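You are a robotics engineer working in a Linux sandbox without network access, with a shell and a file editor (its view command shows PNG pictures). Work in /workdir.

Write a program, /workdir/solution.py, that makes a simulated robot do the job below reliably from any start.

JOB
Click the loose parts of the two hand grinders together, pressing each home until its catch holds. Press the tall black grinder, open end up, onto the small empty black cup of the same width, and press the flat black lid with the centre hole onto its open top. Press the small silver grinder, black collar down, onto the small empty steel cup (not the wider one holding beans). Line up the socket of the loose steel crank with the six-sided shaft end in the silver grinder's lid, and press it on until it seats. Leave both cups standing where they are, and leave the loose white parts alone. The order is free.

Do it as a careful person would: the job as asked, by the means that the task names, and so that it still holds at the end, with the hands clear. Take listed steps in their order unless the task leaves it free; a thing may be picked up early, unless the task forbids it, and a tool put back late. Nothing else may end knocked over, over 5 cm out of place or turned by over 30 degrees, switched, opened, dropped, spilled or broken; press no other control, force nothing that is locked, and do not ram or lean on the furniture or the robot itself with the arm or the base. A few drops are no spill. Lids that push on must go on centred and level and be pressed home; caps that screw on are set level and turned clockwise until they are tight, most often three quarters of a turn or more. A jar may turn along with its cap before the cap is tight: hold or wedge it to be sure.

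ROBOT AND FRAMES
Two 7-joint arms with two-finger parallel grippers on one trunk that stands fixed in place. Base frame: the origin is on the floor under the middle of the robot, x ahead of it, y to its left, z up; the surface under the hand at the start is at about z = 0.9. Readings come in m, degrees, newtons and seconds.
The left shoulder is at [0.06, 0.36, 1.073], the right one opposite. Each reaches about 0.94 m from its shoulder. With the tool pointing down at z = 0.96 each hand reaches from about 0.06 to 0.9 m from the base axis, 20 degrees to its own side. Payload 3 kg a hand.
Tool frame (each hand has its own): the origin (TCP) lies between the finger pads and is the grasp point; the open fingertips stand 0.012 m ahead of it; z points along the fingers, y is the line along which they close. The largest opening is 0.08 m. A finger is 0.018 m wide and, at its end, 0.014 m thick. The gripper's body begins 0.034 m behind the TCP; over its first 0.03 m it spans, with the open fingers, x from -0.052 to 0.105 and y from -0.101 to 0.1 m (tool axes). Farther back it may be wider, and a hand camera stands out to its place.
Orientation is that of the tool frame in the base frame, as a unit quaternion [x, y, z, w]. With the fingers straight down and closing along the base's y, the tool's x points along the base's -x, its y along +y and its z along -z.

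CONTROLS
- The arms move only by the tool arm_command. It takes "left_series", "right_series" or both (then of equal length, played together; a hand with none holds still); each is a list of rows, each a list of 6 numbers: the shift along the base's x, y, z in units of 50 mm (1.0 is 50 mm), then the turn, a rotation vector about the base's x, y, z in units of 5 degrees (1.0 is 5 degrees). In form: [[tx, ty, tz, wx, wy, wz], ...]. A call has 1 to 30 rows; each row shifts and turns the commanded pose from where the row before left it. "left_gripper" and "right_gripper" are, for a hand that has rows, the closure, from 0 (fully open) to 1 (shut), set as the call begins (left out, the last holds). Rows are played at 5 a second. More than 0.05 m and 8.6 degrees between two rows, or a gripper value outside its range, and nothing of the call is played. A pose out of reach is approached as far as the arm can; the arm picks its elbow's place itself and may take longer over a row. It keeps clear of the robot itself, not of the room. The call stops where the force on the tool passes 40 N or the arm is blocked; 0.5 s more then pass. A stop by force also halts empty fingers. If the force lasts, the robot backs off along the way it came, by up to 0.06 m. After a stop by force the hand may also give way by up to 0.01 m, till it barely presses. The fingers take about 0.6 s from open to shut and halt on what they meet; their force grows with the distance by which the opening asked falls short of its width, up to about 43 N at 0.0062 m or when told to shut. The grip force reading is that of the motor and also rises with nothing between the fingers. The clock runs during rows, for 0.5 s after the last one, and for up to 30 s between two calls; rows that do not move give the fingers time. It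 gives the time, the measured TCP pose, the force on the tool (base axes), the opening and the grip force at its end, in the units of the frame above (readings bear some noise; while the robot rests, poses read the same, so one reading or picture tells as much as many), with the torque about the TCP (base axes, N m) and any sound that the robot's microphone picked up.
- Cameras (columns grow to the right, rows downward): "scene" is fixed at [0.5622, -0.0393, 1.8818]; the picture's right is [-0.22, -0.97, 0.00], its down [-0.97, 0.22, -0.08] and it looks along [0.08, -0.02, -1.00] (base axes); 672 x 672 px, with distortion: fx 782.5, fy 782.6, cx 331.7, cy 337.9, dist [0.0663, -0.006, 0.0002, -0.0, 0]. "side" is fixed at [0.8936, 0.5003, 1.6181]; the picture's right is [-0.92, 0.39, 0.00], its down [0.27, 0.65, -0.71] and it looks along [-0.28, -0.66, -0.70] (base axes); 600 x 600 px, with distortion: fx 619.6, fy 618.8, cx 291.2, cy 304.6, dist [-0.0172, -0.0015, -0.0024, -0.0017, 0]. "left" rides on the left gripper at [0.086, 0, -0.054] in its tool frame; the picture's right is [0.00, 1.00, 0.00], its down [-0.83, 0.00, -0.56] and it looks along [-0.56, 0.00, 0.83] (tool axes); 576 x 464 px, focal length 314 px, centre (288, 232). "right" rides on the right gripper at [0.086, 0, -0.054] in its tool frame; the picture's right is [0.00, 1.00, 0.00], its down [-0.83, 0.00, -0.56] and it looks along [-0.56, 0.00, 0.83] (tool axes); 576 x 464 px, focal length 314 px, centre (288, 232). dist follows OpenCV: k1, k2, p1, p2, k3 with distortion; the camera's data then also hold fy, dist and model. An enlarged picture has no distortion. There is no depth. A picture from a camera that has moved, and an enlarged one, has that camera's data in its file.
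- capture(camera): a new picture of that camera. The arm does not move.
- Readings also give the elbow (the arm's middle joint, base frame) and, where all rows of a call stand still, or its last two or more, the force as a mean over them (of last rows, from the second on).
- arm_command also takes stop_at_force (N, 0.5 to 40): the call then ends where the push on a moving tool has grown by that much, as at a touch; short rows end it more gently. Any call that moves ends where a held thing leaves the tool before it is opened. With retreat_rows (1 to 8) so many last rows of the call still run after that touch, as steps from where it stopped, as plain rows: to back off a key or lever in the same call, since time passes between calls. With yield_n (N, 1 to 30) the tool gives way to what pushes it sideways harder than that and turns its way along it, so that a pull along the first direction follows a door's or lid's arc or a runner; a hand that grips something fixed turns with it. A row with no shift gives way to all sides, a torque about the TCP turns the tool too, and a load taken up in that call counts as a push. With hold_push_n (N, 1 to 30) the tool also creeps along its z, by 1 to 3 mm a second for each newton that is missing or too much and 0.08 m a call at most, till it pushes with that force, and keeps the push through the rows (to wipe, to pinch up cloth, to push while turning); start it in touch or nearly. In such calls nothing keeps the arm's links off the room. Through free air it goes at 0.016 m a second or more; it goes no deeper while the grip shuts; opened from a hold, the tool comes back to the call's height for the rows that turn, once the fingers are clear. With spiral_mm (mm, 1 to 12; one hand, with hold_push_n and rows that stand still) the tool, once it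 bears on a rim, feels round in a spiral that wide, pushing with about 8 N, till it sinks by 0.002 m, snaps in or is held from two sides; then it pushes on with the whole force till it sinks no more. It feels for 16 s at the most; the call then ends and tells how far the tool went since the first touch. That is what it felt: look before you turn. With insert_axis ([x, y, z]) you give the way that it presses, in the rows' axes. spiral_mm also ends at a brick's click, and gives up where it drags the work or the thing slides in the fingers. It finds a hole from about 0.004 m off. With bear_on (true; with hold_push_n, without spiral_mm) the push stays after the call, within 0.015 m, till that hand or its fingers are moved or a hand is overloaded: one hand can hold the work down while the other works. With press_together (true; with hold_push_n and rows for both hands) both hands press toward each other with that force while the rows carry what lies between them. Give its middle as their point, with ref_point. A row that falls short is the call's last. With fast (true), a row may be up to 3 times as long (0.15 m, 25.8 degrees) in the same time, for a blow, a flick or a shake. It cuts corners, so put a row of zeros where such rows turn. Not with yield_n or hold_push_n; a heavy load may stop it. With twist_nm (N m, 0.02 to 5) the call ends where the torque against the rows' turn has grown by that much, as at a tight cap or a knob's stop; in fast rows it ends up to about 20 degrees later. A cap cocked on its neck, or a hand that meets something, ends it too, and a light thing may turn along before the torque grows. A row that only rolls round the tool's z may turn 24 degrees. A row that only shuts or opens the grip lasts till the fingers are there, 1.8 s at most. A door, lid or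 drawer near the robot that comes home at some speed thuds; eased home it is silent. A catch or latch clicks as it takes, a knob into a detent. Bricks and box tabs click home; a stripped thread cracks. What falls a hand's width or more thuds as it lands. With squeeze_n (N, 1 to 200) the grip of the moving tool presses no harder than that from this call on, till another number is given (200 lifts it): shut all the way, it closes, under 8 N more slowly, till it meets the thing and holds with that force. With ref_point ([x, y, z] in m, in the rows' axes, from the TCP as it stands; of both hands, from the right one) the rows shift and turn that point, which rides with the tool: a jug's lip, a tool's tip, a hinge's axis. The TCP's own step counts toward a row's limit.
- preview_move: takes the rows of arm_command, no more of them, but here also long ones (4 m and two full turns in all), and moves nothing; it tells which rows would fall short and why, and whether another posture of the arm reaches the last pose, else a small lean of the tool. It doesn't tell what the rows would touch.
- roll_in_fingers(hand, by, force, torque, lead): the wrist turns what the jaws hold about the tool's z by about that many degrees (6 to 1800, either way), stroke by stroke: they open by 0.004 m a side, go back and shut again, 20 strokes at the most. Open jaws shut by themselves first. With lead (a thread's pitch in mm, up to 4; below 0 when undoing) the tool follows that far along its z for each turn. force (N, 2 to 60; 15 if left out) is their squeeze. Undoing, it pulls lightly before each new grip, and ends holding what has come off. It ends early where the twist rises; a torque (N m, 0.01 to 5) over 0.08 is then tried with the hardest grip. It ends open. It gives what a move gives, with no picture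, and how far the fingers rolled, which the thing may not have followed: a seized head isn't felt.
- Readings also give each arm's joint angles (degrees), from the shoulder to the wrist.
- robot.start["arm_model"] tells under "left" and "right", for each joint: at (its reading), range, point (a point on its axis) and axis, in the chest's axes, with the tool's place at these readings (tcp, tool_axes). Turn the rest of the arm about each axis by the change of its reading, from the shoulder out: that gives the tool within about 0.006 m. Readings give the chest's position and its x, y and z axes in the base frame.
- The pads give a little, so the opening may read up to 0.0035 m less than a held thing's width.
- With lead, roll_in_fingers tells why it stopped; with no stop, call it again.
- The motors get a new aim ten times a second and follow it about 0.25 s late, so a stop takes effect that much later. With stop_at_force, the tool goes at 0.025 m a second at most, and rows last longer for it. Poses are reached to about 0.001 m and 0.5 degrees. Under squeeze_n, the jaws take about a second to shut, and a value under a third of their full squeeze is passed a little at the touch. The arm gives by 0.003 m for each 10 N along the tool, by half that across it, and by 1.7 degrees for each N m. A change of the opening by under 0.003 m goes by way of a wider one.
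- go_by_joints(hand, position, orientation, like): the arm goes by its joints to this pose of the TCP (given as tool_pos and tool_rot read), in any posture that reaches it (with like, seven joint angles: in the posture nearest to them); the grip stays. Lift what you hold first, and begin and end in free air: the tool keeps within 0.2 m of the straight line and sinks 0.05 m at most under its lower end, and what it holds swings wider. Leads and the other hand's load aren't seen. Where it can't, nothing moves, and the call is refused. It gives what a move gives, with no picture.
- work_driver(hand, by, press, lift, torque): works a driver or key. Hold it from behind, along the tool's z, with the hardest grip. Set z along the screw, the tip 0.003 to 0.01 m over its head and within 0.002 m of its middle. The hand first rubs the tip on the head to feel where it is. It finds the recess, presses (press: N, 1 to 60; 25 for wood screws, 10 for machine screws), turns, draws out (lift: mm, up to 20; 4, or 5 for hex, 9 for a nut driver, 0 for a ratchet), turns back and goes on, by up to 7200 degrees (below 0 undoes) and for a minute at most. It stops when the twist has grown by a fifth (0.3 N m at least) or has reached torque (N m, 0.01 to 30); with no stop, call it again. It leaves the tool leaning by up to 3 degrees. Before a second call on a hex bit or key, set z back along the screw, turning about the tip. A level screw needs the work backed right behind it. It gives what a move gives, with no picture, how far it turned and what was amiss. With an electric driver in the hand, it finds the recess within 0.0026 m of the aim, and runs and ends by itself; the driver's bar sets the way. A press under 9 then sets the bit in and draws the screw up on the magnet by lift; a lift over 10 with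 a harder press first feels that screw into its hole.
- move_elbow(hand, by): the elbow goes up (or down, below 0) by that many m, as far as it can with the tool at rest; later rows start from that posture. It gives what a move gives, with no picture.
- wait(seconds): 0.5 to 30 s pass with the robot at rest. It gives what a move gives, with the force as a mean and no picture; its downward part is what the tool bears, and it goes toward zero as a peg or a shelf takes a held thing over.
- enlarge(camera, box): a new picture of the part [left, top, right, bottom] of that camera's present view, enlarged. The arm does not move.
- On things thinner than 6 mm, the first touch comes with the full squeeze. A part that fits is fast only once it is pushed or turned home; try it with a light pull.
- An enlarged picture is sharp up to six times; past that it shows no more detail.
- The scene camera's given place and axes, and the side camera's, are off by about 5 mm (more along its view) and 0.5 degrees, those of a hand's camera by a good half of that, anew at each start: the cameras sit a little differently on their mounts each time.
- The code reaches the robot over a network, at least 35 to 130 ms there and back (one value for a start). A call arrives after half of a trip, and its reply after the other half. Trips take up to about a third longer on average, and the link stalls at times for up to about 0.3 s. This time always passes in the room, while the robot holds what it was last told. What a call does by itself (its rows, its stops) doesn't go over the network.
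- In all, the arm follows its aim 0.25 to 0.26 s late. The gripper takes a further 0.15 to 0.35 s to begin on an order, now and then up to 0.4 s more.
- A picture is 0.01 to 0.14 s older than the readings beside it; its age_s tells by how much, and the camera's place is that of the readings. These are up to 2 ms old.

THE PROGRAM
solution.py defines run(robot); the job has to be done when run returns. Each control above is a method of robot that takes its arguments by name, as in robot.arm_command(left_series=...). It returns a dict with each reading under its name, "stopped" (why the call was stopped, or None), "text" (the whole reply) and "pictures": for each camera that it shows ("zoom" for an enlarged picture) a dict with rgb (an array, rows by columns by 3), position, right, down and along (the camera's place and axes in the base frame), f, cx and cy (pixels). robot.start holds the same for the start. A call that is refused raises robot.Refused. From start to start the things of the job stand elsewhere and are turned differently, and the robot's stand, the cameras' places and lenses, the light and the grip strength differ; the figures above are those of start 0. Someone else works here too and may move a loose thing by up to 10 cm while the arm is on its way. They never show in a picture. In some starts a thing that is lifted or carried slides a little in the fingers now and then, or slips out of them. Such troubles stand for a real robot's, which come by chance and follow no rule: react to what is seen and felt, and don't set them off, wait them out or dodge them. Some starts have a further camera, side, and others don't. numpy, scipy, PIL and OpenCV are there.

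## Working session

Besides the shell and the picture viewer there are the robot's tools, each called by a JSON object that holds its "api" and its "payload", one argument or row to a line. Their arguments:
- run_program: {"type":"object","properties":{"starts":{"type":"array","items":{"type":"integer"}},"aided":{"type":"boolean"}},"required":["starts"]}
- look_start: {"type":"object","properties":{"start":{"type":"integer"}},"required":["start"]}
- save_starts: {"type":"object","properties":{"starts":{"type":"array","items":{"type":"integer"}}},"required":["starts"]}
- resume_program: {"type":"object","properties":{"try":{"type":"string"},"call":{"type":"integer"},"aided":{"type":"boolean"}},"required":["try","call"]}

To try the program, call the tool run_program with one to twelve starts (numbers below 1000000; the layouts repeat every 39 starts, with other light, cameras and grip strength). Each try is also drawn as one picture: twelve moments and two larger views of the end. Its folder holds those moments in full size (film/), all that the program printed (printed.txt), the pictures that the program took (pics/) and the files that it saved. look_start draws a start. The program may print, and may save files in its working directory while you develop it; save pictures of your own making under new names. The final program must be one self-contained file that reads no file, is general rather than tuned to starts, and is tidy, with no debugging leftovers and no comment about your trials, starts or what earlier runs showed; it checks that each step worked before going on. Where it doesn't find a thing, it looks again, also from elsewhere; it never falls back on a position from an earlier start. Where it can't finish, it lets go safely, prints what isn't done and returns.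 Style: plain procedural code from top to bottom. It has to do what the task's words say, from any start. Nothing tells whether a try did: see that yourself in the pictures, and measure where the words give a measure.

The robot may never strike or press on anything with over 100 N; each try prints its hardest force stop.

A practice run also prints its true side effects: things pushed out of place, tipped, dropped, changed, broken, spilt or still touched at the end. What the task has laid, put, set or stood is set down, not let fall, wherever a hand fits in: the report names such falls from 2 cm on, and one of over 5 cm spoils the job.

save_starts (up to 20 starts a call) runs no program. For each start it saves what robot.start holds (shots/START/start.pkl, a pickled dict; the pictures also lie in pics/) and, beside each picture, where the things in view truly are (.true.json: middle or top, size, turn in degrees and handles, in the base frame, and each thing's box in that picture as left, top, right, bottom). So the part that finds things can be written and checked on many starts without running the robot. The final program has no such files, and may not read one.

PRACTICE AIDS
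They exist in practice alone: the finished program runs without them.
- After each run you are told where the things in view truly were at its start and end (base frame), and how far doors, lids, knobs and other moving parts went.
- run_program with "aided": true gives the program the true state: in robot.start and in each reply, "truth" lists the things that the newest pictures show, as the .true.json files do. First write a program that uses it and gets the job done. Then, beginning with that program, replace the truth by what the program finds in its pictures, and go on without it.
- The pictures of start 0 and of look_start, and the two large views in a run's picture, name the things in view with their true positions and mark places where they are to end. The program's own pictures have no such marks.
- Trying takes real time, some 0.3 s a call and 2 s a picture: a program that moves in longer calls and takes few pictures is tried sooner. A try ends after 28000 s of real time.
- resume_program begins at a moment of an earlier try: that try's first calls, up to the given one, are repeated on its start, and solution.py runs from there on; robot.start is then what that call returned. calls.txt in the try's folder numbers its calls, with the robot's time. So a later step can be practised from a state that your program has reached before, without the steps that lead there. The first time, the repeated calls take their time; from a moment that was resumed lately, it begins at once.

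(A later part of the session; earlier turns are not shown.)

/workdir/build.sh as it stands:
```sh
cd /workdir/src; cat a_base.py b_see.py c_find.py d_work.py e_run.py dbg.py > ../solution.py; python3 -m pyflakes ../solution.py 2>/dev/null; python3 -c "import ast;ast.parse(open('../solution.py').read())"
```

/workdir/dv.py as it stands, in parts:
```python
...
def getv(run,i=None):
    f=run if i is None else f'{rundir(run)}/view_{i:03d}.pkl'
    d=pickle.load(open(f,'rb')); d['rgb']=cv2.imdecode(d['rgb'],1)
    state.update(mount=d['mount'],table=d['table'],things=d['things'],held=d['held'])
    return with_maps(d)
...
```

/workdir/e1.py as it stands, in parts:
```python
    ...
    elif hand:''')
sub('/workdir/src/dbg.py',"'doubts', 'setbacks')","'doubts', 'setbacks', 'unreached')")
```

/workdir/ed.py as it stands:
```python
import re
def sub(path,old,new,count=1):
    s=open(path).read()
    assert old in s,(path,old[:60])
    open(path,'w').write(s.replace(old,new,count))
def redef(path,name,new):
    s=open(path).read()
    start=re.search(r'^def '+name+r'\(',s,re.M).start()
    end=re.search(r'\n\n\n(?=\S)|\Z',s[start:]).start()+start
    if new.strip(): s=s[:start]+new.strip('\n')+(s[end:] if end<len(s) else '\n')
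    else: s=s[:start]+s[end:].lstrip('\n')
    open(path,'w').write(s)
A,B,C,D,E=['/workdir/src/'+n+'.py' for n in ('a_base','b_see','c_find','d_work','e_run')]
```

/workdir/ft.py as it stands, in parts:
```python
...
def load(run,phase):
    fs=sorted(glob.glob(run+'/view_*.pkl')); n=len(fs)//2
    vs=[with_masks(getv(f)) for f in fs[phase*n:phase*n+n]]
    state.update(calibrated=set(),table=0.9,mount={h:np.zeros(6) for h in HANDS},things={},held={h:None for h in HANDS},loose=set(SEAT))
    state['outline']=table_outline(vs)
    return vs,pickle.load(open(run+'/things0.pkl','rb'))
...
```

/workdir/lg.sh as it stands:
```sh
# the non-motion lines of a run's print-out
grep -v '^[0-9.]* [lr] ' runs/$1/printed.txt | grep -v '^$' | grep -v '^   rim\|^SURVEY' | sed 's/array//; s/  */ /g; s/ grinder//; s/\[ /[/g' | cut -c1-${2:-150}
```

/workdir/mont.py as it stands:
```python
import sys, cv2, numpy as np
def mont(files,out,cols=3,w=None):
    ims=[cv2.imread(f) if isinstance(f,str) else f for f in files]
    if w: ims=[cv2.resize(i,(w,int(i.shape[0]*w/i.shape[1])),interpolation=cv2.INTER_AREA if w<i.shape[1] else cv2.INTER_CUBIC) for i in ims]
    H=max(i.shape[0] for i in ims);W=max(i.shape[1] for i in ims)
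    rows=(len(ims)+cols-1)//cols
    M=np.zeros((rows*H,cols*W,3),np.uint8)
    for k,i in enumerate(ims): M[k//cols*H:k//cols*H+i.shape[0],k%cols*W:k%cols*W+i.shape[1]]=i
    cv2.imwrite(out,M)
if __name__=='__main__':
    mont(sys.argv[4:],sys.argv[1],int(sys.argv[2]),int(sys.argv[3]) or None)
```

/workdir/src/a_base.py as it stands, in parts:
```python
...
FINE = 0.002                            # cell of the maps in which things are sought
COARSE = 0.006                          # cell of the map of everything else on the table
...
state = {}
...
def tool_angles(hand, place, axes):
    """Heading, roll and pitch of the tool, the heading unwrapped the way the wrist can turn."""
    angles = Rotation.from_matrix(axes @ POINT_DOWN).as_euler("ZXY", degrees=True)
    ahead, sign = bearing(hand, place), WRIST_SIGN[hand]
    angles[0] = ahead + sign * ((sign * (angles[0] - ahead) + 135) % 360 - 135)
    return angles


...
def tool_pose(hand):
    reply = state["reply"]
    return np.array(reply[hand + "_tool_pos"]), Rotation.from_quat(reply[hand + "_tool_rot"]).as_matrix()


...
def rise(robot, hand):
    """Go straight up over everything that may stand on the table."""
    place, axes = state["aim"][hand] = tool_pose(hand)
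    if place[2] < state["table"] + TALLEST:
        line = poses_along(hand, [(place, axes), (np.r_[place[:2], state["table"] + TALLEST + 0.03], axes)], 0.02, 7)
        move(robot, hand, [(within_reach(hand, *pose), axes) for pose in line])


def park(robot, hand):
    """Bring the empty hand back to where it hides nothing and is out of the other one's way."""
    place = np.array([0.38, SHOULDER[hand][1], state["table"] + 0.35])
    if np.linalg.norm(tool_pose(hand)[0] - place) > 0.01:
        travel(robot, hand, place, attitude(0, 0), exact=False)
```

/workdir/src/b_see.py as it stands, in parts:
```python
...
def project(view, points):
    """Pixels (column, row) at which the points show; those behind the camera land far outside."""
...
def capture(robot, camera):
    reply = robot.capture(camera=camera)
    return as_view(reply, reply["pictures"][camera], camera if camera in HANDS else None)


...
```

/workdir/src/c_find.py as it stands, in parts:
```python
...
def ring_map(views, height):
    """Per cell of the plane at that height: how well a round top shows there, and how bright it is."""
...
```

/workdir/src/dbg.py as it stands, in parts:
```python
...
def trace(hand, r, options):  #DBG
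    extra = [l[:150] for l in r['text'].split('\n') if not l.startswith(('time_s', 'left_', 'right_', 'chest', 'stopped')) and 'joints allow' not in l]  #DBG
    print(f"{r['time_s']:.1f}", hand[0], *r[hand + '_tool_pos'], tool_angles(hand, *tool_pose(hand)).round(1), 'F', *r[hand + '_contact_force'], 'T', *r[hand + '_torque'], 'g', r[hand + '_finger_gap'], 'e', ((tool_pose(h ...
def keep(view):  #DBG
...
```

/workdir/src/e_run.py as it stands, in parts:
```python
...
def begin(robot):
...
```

```bash
cd /workdir; awk '/again lid 58/{q=1} q' runs/039_start56/printed.txt | head -4 | sed "s/  */ /g" | cut -c1-170;  awk '/again lid 75/{q=1} q' runs/039_start56/printed.txt | head -9 | sed "s/  */ /g" | cut -c1-150; sh lg.sh 039_start56 110 | awk '/^PLAN crank/{q=1} q' | grep -v 'FEEL\|grip\|again'; python3 - <<'EOF'
import pickle,glob,numpy as np
d=pickle.load(open(sorted(glob.glob('shots/*/start.pkl'))[0],'rb'))
for h in ('left','right'):
    m=d['arm_model'][h]
    print({k:v for k,v in m.items() if k!='joints'})
    for j in m['joints']: print(j)
EOF
```

```text
 again lid 58 [-0.01 0.44 0. ] 0.0 0.72 0.38
377.5 l 0.7238 0.2796 0.9326 [-95.4 1.1 19. ] F -0.3 0.3 -0.5 T 0.0 0.03 -0.01 g 0.0654 e [ 4.5 -3.2 10.6] {'stop_at_force': 6} stopped in row 9 (left hand): the arm was 
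ERR the fingers met something on their way to the lid
381.1 l 0.7231 0.2808 1.1883 [-95.3 1. 19. ] F 0.0 0.3 -0.4 T -0.01 0.0 0.01 g 0.0654 e [-0.7 1.2 -1.7] ['the left forearm leant on something, up to 6 N', 'hardest press 
 again lid 75 [-0.19 0.48 0. ] 0.0 0.74 0.29
501.3 l 0.7222 0.2819 0.9272 [-96.1 0.5 20. ] F -0.3 0.0 -0.3 T 0.0 0.05 0.01 g 0.0654 e [ 2.2 -0. 5.2] {'stop_at_force': 6} ['the left forearm leant 
502.5 l 0.7231 0.2821 0.9272 [-96. 0.7 19.9] F -1.1 0.6 0.3 T -0.03 0.0 0.02 g 0.0654 e [ 2.9 -0.2 7.2] ['the left forearm leant on something, up to 2
503.9 l 0.7228 0.2826 0.9271 [-95.8 0.8 19.9] F -0.6 0.4 -0.2 T -0.02 -0.02 -0.02 g 0.0654 e [2.6 0.3 7.1] ['the left forearm leant on something, up t
505.0 l 0.7229 0.2819 0.9281 [-95.8 1. 19.8] F 1.0 -0.4 0.7 T 0.02 0.0 0.01 g 0.0654 e [ 2.7 -0.4 8.1] stopped in row 3 (left hand): the arm was block
506.4 l 0.723 0.2816 0.9271 [-95.7 0.9 19.9] F 0.8 -0.1 -0.1 T -0.01 0.02 -0.01 g 0.0654 e [ 2.8 -0.7 7.1] ['the left forearm leant on something, up t
507.6 l 0.7233 0.2833 0.9267 [-95.7 1.1 19.9] F 0.2 0.6 -0.1 T 0.03 0.03 -0.01 g 0.0654 e [3.1 1. 6.7] stopped in row 4 (left hand): the arm was block
509.1 l 0.7224 0.282 0.9258 [-95.9 0.6 20.1] F -0.5 0.6 0.1 T 0.0 -0.02 -0.01 g 0.0654 e [ 2.2 -0.3 5.8] ['the left forearm leant on something, up to 
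510.5 l 0.7226 0.2823 0.9259 [-95.9 0.9 20. ] F -0.2 -0.3 -0.1 T 0.0 -0.03 -0.02 g 0.0654 e [ 2.4 -0. 5.9] ['the left forearm leant on something, up t
PLAN crank right 20 12 12 None
 top silver [762.13 -56.32 1036.03 23.05] 0.114
 shaft -16.1 0.62 []
 lying crank 107 [610.11 -177.97 915.54] (np.float64(90.3), [-0.2, 0.0, 1.0]) 0.65 [0.65 0.64 0.64]
PRESS 8 [765.5 -53.2 1050.7] 0
LEFT crank [-0.1 -0.4 5.5]
SLID
PRESS 8 [765.3 -52.8 1050.7] 0
LEFT crank [-0.1 0.4 5.4]
PRESS 8 [766.6 -57.4 1050.9] 0
LEFT crank [0.1 0.2 5.6]
SLID
PRESS 8 [765.4 -52.9 1050.8] 0
LEFT crank [-0. 0.3 5.4]
PRESS 8 [765.5 -52.9 1050.7] 0
LEFT crank [0.1 0.3 5.3]
SLID
ERR the crank did not go home
 found lid [0.4 -0.72 1.061] 0.0 0.0
 found silver [0.762 -0.056 1.036] 0.37 1.09
 lying crank 132 [674.27 58.9 914.91] (np.float64(24.1), [-0.2, 0.0, 1.0]) 0.64 [0.63 0.62 0.62 0.27 0.22 0.18
PLAN crank right 25 15 15 None
 top silver [761.93 -56.57 1035.68 23.1 ] 0.077
 shaft -18.0 0.72 []
 lying crank 136 [674.69 59.15 915.56] (np.float64(24.1), [-0.2, 0.0, 1.0]) 0.62 [0.58 0.57 0.54]
PRESS 8 [763.2 -55.2 1051.1] 0
LEFT crank [-0.2 0. 3.4]
PRESS 12 [762.6 -56.6 1055.4] 1
HOME crank [-0.7 -1.2 0.8] True
DONE crank
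END set() 4 4 
{'at': [7.16, 4.26, 3.96, 100.33, -0.3, 75.42, 11.19], 'range': [[-164.0, 164.0], [-99.0, 99.0], [-164.0, 164.0], [6.0, 174.0], [-164.0, 164.0], [-33.0, 179.0], [-209.0, 119.0]], 'point': [[0.06, 0.36, 0.0], [0.06, 0.36, 0.0], [0.0833, 0.3571, 0.3151], [0.164, 0.3412, 0.309], [0.549, 0.2655, 0.2922], [0.549, 0.2655, 0.2922], [0.6354, 0.2484, 0.1852]], 'axis': [[0.0, 0.0, -1.0], [0.1246, 0.9922, 0.0], [-0.0737, 0.0093, -0.9972], [0.1927, 0.9812, -0.0051], [-0.9494, 0.1878, 0.2517], [0.194, 0.981, 0.0], [-0.0001, 0.0, 1.0]], 'slides': [False, False, False, False, False, False, False], 'tcp': [0.6354, 0.2484, 0.0852], 'tool_axes': [[-1.0, 0.0, -0.0001], [0.0, 1.0, 0.0], [0.0001, 0.0, -1.0]]}Traceback (most recent call last):
  File "<stdin>", line 6, in <module>
KeyError: 'joints'
```

View /workdir/runs/039_start56/film.png

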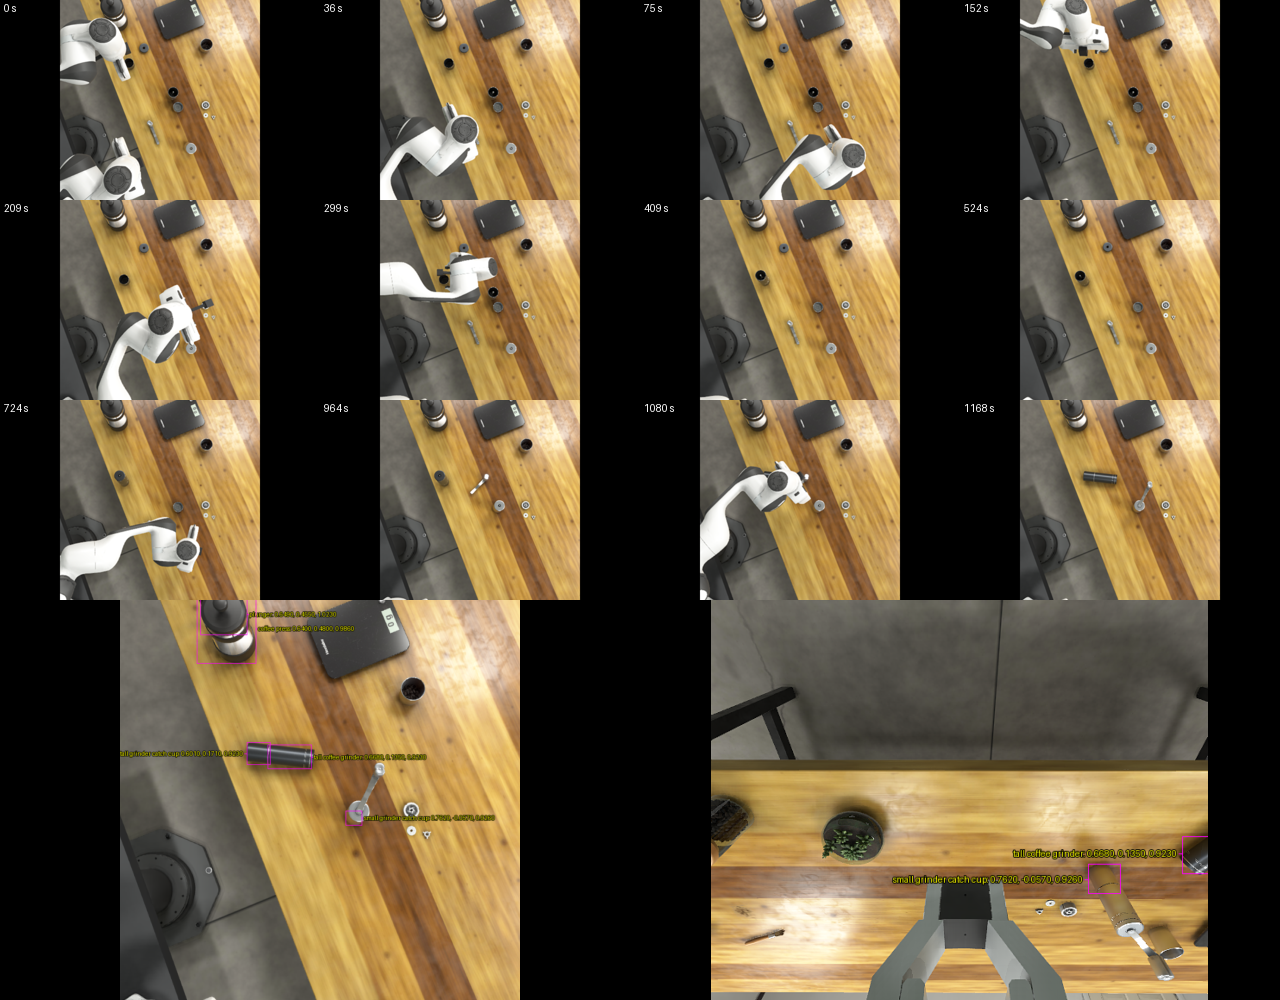

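```bash
cd /workdir; grep ' 377.5 s' runs/039_start56/calls.txt; grep ' 88.2 s\| 100.8 s' runs/039_start54/calls.txt; grep -o "the [a-z]* [a-z ]* leant on[^']*" runs/03[24579]_*/printed.txt | sed 's/, up to.*//' | sort | uniq -c; python3 - <<'EOF'
import pickle,glob,numpy as np
d=pickle.load(open(sorted(glob.glob('shots/*/start.pkl'))[0],'rb'))
print([k for k in d]); print(d['arm_model']['right'])
EOF
cat > solution.py <<'EOF'
import numpy as np, pickle
def run(robot):
    s=robot.start
    print({k:v for k,v in s.items() if 'joint' in k or 'elbow' in k or 'tool' in k})
    print(s['text'][-600:])
    for c in ('scene','side'):
        try: robot.capture(camera=c)
        except robot.Refused: pass
    robot.capture(camera='right')
    print(' '*3000)
EOF
```

```text
144 377.5 s arm_command
35 88.2 s arm_command
46 100.8 s arm_command
     12 runs/039_start56/printed.txt:the left forearm leant on something
['stopped', 'text', 'time_s', 'left_tool_pos', 'left_tool_rot', 'left_contact_force', 'left_torque', 'left_finger_gap', 'left_gripper_force', 'left_joint angles', 'left_elbow', 'right_tool_pos', 'right_tool_rot', 'right_contact_force', 'right_torque', 'right_finger_gap', 'right_gripper_force', 'right_joint angles', 'right_elbow', 'chest position', 'chest axes', 'pictures', 'arm_model']
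{'at': [6.7, -5.99, 3.98, 97.81, 0.42, 88.17, 10.65], 'range': [[-164.0, 164.0], [-99.0, 99.0], [-164.0, 164.0], [6.0, 174.0], [-164.0, 164.0], [-33.0, 179.0], [-209.0, 119.0]], 'point': [[0.06, -0.36, 0.0], [0.06, -0.36, 0.0], [0.0272, -0.3639, 0.3143], [0.1079, -0.3486, 0.3229], [0.4875, -0.2766, 0.3931], [0.4875, -0.2766, 0.3931], [0.574, -0.2604, 0.2861]], 'axis': [[0.0, 0.0, 1.0], [-0.1167, 0.9932, 0.0], [-0.1037, -0.0122, 0.9945], [-0.185, 0.9827, -0.0072], [0.9823, 0.1847, -0.0319], [-0.1848, 0.9828, 0.0], [0.0, 0.0, -1.0]], 'slides': [False, False, False, False, False, False, False], 'tcp': [0.574, -0.2604, 0.1861], 'tool_axes': [[-1.0, 0.0, 0.0], [0.0, 1.0, 0.0], [0.0, 0.0, -1.0]]}
```

{"api": "resume_program", "payload": {
  "try": "039_start56",
  "call": 144
}}

```text
start 56: the program ran to its end; ended at 378 s after 3 calls; force stops 0; side effects: tall grinder is still touched; picture: runs/040_start56/film.png
truly, at the start (base frame, m): tall grinder catch cup middle [0.623, 0.227, 0.926], turned 146.0 degrees; tall coffee grinder middle [0.76, 0.01, 0.973], turned 90.0 degrees; small grinder catch cup middle [0.762, -0.056, 0.926], turned -101.0 degrees; small grinder hex drive middle [0.74, -0.25, 0.998], turned 90.0 degrees; plunger middle [0.649, 0.455, 1.023], turned 110.0 degrees; small grinder lid middle [0.74, -0.25, 1.0], turned 90.0 degrees; tall grinder lid middle [0.72, 0.28, 0.906], turned 90.0 degrees; small grinder crank handle middle [0.61, -0.131, 0.902], turned 90.0 degrees; small grinder crank knob middle [0.61, -0.08, 0.923], turned to -0.0 degrees (shut 0.0, open 360.0); tall grinder shaft middle [0.76, 0.01, 0.957], turned to -0.0 degrees (shut 0.0, open 360.0); small coffee grinder middle [0.74, -0.25, 0.961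], turned 90.0 degrees; coffee press middle [0.64, 0.48, 0.986], turned 110.0 degrees; tall grinder ring burr middle [0.76, 0.01, 0.918], turned 90.0 degrees; tall grinder cone burr middle [0.76, 0.01, 0.918], turned 90.0 degrees
truly, at the end (base frame, m): tall grinder catch cup middle [0.572, 0.162, 0.926], turned 149.0 degrees; tall coffee grinder middle [0.572, 0.162, 1.002], turned 114.0 degrees; small grinder catch cup middle [0.762, -0.056, 0.926], turned -101.0 degrees; small grinder hex drive middle [0.74, -0.25, 0.998], turned 90.0 degrees; tall grinder lid middle [0.72, 0.28, 0.906], turned 90.0 degrees; tall grinder shaft middle [0.572, 0.162, 0.987], turned to 0.0 degrees (shut 0.0, open 360.0); coffee press middle [0.64, 0.48, 0.986], turned 110.0 degrees; plunger middle [0.649, 0.455, 1.023], turned 110.0 degrees; kitchen scale middle [0.94, 0.36, 0.909], turned 90.0 degrees; steel dosing cup middle [1.0, 0.17, 0.93], turned 90.0 degrees; kitchen scale tare button middle [1.026, 0.415, 0.919], slid to -0.0 (shut 0.0, open 0.002); white cupping bowl middle [0.87, 0.6, 0.929], turned 90.0 degrees; small grinder crank knob middle [0.61, -0.08, 0.923], turned to -0.0 degrees (shut 0.0, open 360.0); small grinder ring burr middle [0.893, -0.096, 0.907], turned -12.0 degrees; small grinder cone burr middle [0.893, -0.096, 0.908], turned 110.0 degrees; small grinder crank handle middle [0.61, -0.131, 0.902], turned 90.0 degrees
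truly, parts that move: small grinder crank knob turns from 0 (shut) to 360 (open) degrees: -0 at the start, -0 to -0 on the way, -0 at the end; tall grinder shaft turns from 0 (shut) to 360 (open) degrees: -0 at the start, -0 to -0 on the way, 0 at the end; kitchen scale tare button slides from 0 (shut) to 2 (open) mm: -0 at the start, -0 to -0 on the way, -0 at the end
```

```bash
cd /workdir; head -3 runs/040_start56/printed.txt | cut -c1-700; ls runs/040_start56/pics; python3 - <<'EOF'
import cv2,glob
from mont import mont
f=sorted(glob.glob('runs/040_start56/pics/*.png')); print(f)
mont(f[-3:],'v/a.png',3,520)
EOF
```

```text
{'left_tool_pos': [0.7237, 0.2798, 0.9327], 'left_tool_rot': [0.728, 0.665, 0.128, -0.104], 'left_joint angles': [39.0, 34.4, -32.8, 98.3, -1.4, 52.6, -83.4], 'left_elbow': [0.2723, 0.2443, 1.2944], 'right_tool_pos': [0.3785, -0.3596, 1.2502], 'right_tool_rot': [-0.002, 1.0, -0.001, -0.002], 'right_joint angles': [-58.4, -55.8, 32.6, 128.1, 26.9, 101.7, -33.0], 'right_elbow': [-0.0168, -0.1475, 1.3083], "left joints allow a turn about the tool's z of": [140.0, -230.0]}
e: [-0.02, 0.03, 0.01]
right_finger_gap: 0.08
174_scene.json
174_scene.png
175_side.json
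175_side.png
176_right.json
176_right.png
['runs/040_start56/pics/174_scene.png', 'runs/040_start56/pics/175_side.png', 'runs/040_start56/pics/176_right.png']
```

View /workdir/v/a.png

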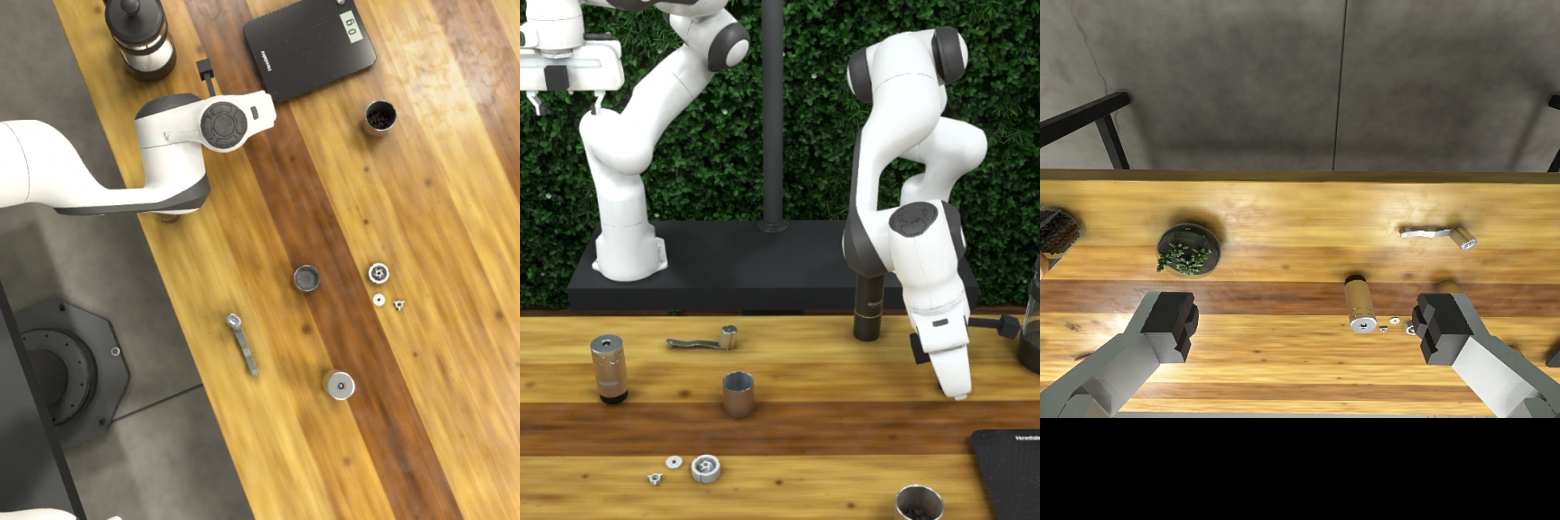

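```bash
cd /workdir; python3 - <<'EOF'
from ed import *
sub('/workdir/src/dbg.py',"options or '', (r['stopped']","'J', *np.round(r[hand + '_joint angles']).astype(int), 'E', *np.round(r[hand + '_elbow'], 3), options or '', (r['stopped']")
EOF
cat > src/x_t9.py <<'EOF'
def run(robot):
    begin(robot)
    h='right'
    def show(t,r): state['reply']=r; state['aim'][h]=tool_pose(h); print(t, r[h+'_tool_pos'], tool_angles(h,*tool_pose(h)).round(), r[h+'_joint angles'], r[h+'_elbow'], r['stopped'], [l[:200] for l in r['text'].split('\n') if not l.startswith(('time_s', 'left', 'right_', 'chest', 'stopped'))])
    show('start',robot.start)
    p,a=tool_pose(h)
    r=robot.preview_move(right_series=[[0,0,4,0,0,0]]); print({k:v for k,v in r.items() if k!='pictures'})
    show('elbow',robot.move_elbow(hand=h,by=0.3))
    rise(robot,h)
    park(robot,h)
    show('elbow',robot.move_elbow(hand=h,by=0.3))
    print(' '*3000)
EOF
sh build.sh; cat src/x_t9.py >> solution.py
```

```text
(no output)
```

{"api": "resume_program", "payload": {
  "try": "039_start54",
  "call": 35
}}

```text
start 54: the program ran to its end; ended at 102 s after 7 calls; force stops 0; side effects: none; picture: runs/041_start54/film.png
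truly, at the start (base frame, m): tall grinder catch cup middle [0.856, 0.002, 0.926], turned 98.0 degrees; tall coffee grinder middle [0.76, 0.01, 0.973], turned 90.0 degrees; small grinder catch cup middle [0.629, -0.011, 0.926], turned 89.0 degrees; small grinder hex drive middle [0.74, -0.25, 0.998], turned 90.0 degrees; small grinder lid middle [0.74, -0.25, 1.0], turned 90.0 degrees; small coffee grinder middle [0.74, -0.25, 0.961], turned 90.0 degrees; small grinder crank handle middle [0.61, -0.131, 0.902], turned 90.0 degrees; small grinder crank knob middle [0.61, -0.08, 0.923], turned to -0.0 degrees (shut 0.0, open 360.0); glass succulent planter middle [0.64, -0.56, 0.942], turned 90.0 degrees; plunger middle [0.649, 0.455, 1.023], turned 110.0 degrees; tall grinder shaft middle [0.76, 0.01, 0.957], turned to -0.0 degrees (shut 0.0, open 360.0); small grinder click washer middle [0.875, -0.142, 0.902], turned 105.0 degrees; tall grinder lid middle [0.72, 0.28, 0.906], turned 90.0 degrees; small grinder adjustment nut middle [0.905, -0.162, 0.903], turned 130.0 degrees
truly, at the end (base frame, m): tall grinder catch cup middle [0.856, 0.002, 0.926], turned 98.0 degrees; tall coffee grinder middle [0.76, 0.01, 0.973], turned 90.0 degrees; small grinder catch cup middle [0.629, -0.011, 0.926], turned 89.0 degrees; small grinder hex drive middle [0.74, -0.25, 0.998], turned 90.0 degrees; plunger middle [0.649, 0.455, 1.023], turned 110.0 degrees; coffee press middle [0.64, 0.48, 0.986], turned 110.0 degrees; small grinder lid middle [0.74, -0.25, 1.0], turned 90.0 degrees
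truly, parts that move: small grinder crank knob turns from 0 (shut) to 360 (open) degrees: -0 at the start, -0 to -0 on the way, -0 at the end; tall grinder shaft turns from 0 (shut) to 360 (open) degrees: -0 at the start, -0 to -0 on the way, -0 at the end; kitchen scale tare button slides from 0 (shut) to 2 (open) mm: -0 at the start, -0 to -0 on the way, -0 at the end
```

```bash
cd /workdir; cat runs/041_start54/printed.txt | sed "s/ F .* g / g /; s/  */ /g" | cut -c1-520;  grep '^[0-9.]* r ' runs/039_start54/printed.txt | sed -n '7,13p' | cut -c1-60
```

```text
start [0.6083, -0.0239, 1.0011] [211. 0. 45.] [-139.7, -14.7, 163.3, 129.2, -43.4, -11.5, -139.1] [0.1956, -0.2795, 1.3596] None ["right joints allow a turn about the tool's z of: [270.0, -170.0]"]
{'stopped': None, 'text': 'right hand would fall short: row 1 (row 1: joint 3 at its end (1 is at the shoulder); short by 0.195 m and 0.0 degrees; another posture of the arm reaches the last pose)', 'right hand would fall short': 'row 1 (row 1: joint 3 at its end (1 is at the shoulder); short by 0.195 m and 0.0 degrees; another posture of the arm reaches the last pose)'}
elbow [0.6085, -0.0241, 1.0011] [211. 0. 45.] [-139.7, -14.7, 163.3, 129.2, -43.5, -11.5, -139.1] [0.1956, -0.2795, 1.3596] None ['right hand out of reach, approached as far as the arm can: row 1']
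90.3 r 0.6083 -0.0255 1.0079 [211. 0.2 45.3] g 0.0798 e [ -0.2 -1.4 -182.1] J -139 -14 163 129 -44 -11 -138 E 0.193 -0.281 1.359 ['right hand out of reach, approached as far as the arm can: row 1 (row 1: joint 3 at its end (1 is at the shoulder); short by 0.013 m and 0.0 degrees)']
97.0 r 0.3753 -0.3624 1.1413 [-0.1 0.3 0.1] g 0.0798 e [ -4.7 -2.4 -108.7] J -134 56 146 146 -27 85 28 E -0.061 -0.554 1.305 
98.2 r 0.3754 -0.3621 1.1414 [0.1 0.2 0.2] g 0.0798 e [ -4.6 -2.1 -108.6] J -134 56 146 146 -27 86 28 E -0.061 -0.554 1.305 
100.4 r 0.3849 -0.3602 1.2513 [ 0.1 -0.1 0. ] g 0.0798 e [ 4.9 -0.2 1.3] J -130 51 151 128 -23 98 27 E -0.034 -0.536 1.331 
elbow [0.3849, -0.36, 1.2511] [ 0. -0. 0.] [-152.6, 43.7, 162.7, 129.1, -12.0, 93.3, 13.8] [-0.0739, -0.4547, 1.3581] None ['right hand out of reach, approached as far as the arm can: row 1']
 
52.6 r 0.3814 -0.3614 1.2496 [ 0.1 -0.2  0.2] F -0.5 0.0 -0.
68.2 r 0.6361 -0.0295 1.0883 [-68.6   0.    0.2] F -0.8 -0.7
71.6 r 0.6391 -0.0176 1.006 [-28.8   0.1  29.9] F -0.7 0.0 -
75.4 r 0.6451 -0.0014 1.0847 [31.3 -0.  -0.1] F 1.1 1.1 0.0 
80.0 r 0.6211 0.0113 1.0006 [111.4  -0.1  44.8] F 0.4 -0.6 0
83.4 r 0.6657 -0.0512 1.09 [131.3  -0.3   0. ] F 0.1 0.4 -0.
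88.2 r 0.6082 -0.0241 1.0011 [211.   0.  45.] F 0.0 0.6 -0.5
```

```bash
cd /workdir; awk '/ERR the crank did not/{q=1} q' runs/039_start56/printed.txt | sed -n '15,32p' | sed "s/ T .* g / g /; s/  */ /g" | cut -c1-110; cat > t11.py <<'EOF'
from dv import *
import dv
v=getv('039_start56',132); h=v['rest']['heights']*COARSE
i,j=int((0.16+0.72)/COARSE),int((0.569-0.4)/COARSE)
print((h[i-6:i+7:2,j-6:j+7:2]*1000).round())
vs=[getv('039_start56',k) for k in range(120,132)]
print([(x['id'],x['hand'],round(x['time'])) for x in vs])
state.update(v['rest'])
vs=[x for x in map(with_masks,vs) if x]
for x in vs:
    s,sh=ring_map([x],0.1611); a,b=int((0.16+0.72)/FINE),int((0.569-0.4)/FINE)
    print(x['id'],s[a-3:a+4,b-3:b+4].max().round(2),sh[a,b].round(2),project(x,[0.569,0.16,1.061]).round())
EOF
python3 t11.py
```

```text
1006.4 r 0.7652 -0.3596 1.245 [170.2 -0. 22. ] F 0.5 -0.7 -0.6 g 0.0802 e [ 3.3 0.8 -0. ] ['hardest press of b
1012.5 r 0.3765 -0.3584 1.2499 [0.3 0. 0.1] F 0.1 0.4 0.3 g 0.0802 e [-3.5 1.6 -0.1] ['hardest press of base, 
 found lid [ 0.4 -0.72 1.061] 0.0 0.0
 found silver grinder [ 0.762 -0.056 1.036] 0.37 1.09
1025.5 l 0.6859 0.0685 0.99 [-163.1 0. 30.2] F 0.0 0.6 -0.6 g 0.0798 e [-3.1 -2.1 0.8] ['heard: thud', 'hardes
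1031.2 l 0.7136 0.0847 0.9954 [-23.1 0.1 0. ] F 0.0 -0.1 0.1 g 0.0798 e [-1. 0.1 -0.9] ['hardest press of base
 lying crank 132 [674.27 58.9 914.91] (np.float64(24.1), [-0.2, 0.0, 1.0]) 0.64 [0.63 0.62 0.62 0.27 0.22 0.18
PLAN crank right 25 15 15 None
1053.7 l 0.3809 0.3629 1.2475 [-0.3 -0.2 0.1] F 0.7 0.8 0.4 g 0.0798 e [ 0.9 2.9 -2.5] ['hardest press of base
1055.1 r 0.3766 -0.3585 1.2499 [0.3 0. 0.1] F 0.4 -0.1 0.3 g 0.0802 e [-2. 0.9 -0.1] {'squeeze_n': 200, 'right
1060.3 r 0.7491 -0.0342 1.0848 [123.7 -0.1 45.3] F 0.2 -0.6 -0.1 g 0.0802 e [ 0.7 1.3 -1.5] ['hardest press of
 rim 134 [761.94 -56.53 23.11] 1.0
1066.7 r 0.7411 -0.0522 1.0911 [-16.4 0. 0. ] F 0.3 0.1 -0.4 g 0.0802 e [-3.7 -1.1 2. ] ['hardest press of bas
 rim 135 [761.87 -56.6 23.05] 1.0
 top silver grinder [ 761.93 -56.57 1035.68 23.1 ] 0.077
 shaft -18.0 0.72 []
1074.2 r 0.6906 0.0965 0.9919 [153.8 0. 30.1] F 0.1 0.2 0.2 g 0.0802 e [0.4 0.5 0.9] ['hardest press of base, 
1080.2 r 0.7046 0.0765 1.0441 [ 14. -0.1 -15.2] F 0.5 1.1 1.0 g 0.0802 e [-0.4 0.4 -1. ] ['hardest press of ba
[[ 0.  0.  0.  0.  0.  0.  0.]
 [ 0.  0.  0.  0.  0.  0.  0.]
 [ 0.  0.  0.  0.  0.  0.  0.]
 [ 0.  0.  0.  0.  0.  0.  0.]
 [ 0.  0. 60. 60.  0.  0.  0.]
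 [ 0.  0.  0. 60.  0.  0.  0.]
 [ 0.  0.  0.  0.  0.  0.  0.]]
[(120, 'right', 908), (121, 'right', 946), (122, None, 964), (123, None, 964), (124, 'left', 970), (125, 'left', 973), (126, 'left', 980), (127, 'left', 983), (128, 'right', 994), (129, 'right', 997), (130, 'right', 1003), (131, 'right', 1006)]
120 0.0 0.0 [2859.  512.]
121 0.0 0.0 [1032881.  597665.]
122 0.3 0.45 [200. 263.]
123 0.12 0.41 [405. 291.]
124 0.18 0.77 [112. 267.]
125 0.19 0.64 [348. 199.]
126 0.16 0.34 [218. 419.]
127 0.0 0.0 [455. 457.]
128 0.0 0.0 [772. 341.]
129 0.0 0.0 [603. 200.]
130 0.0 0.0 [ 33. 422.]
131 0.0 0.0 [-161.  490.]
```

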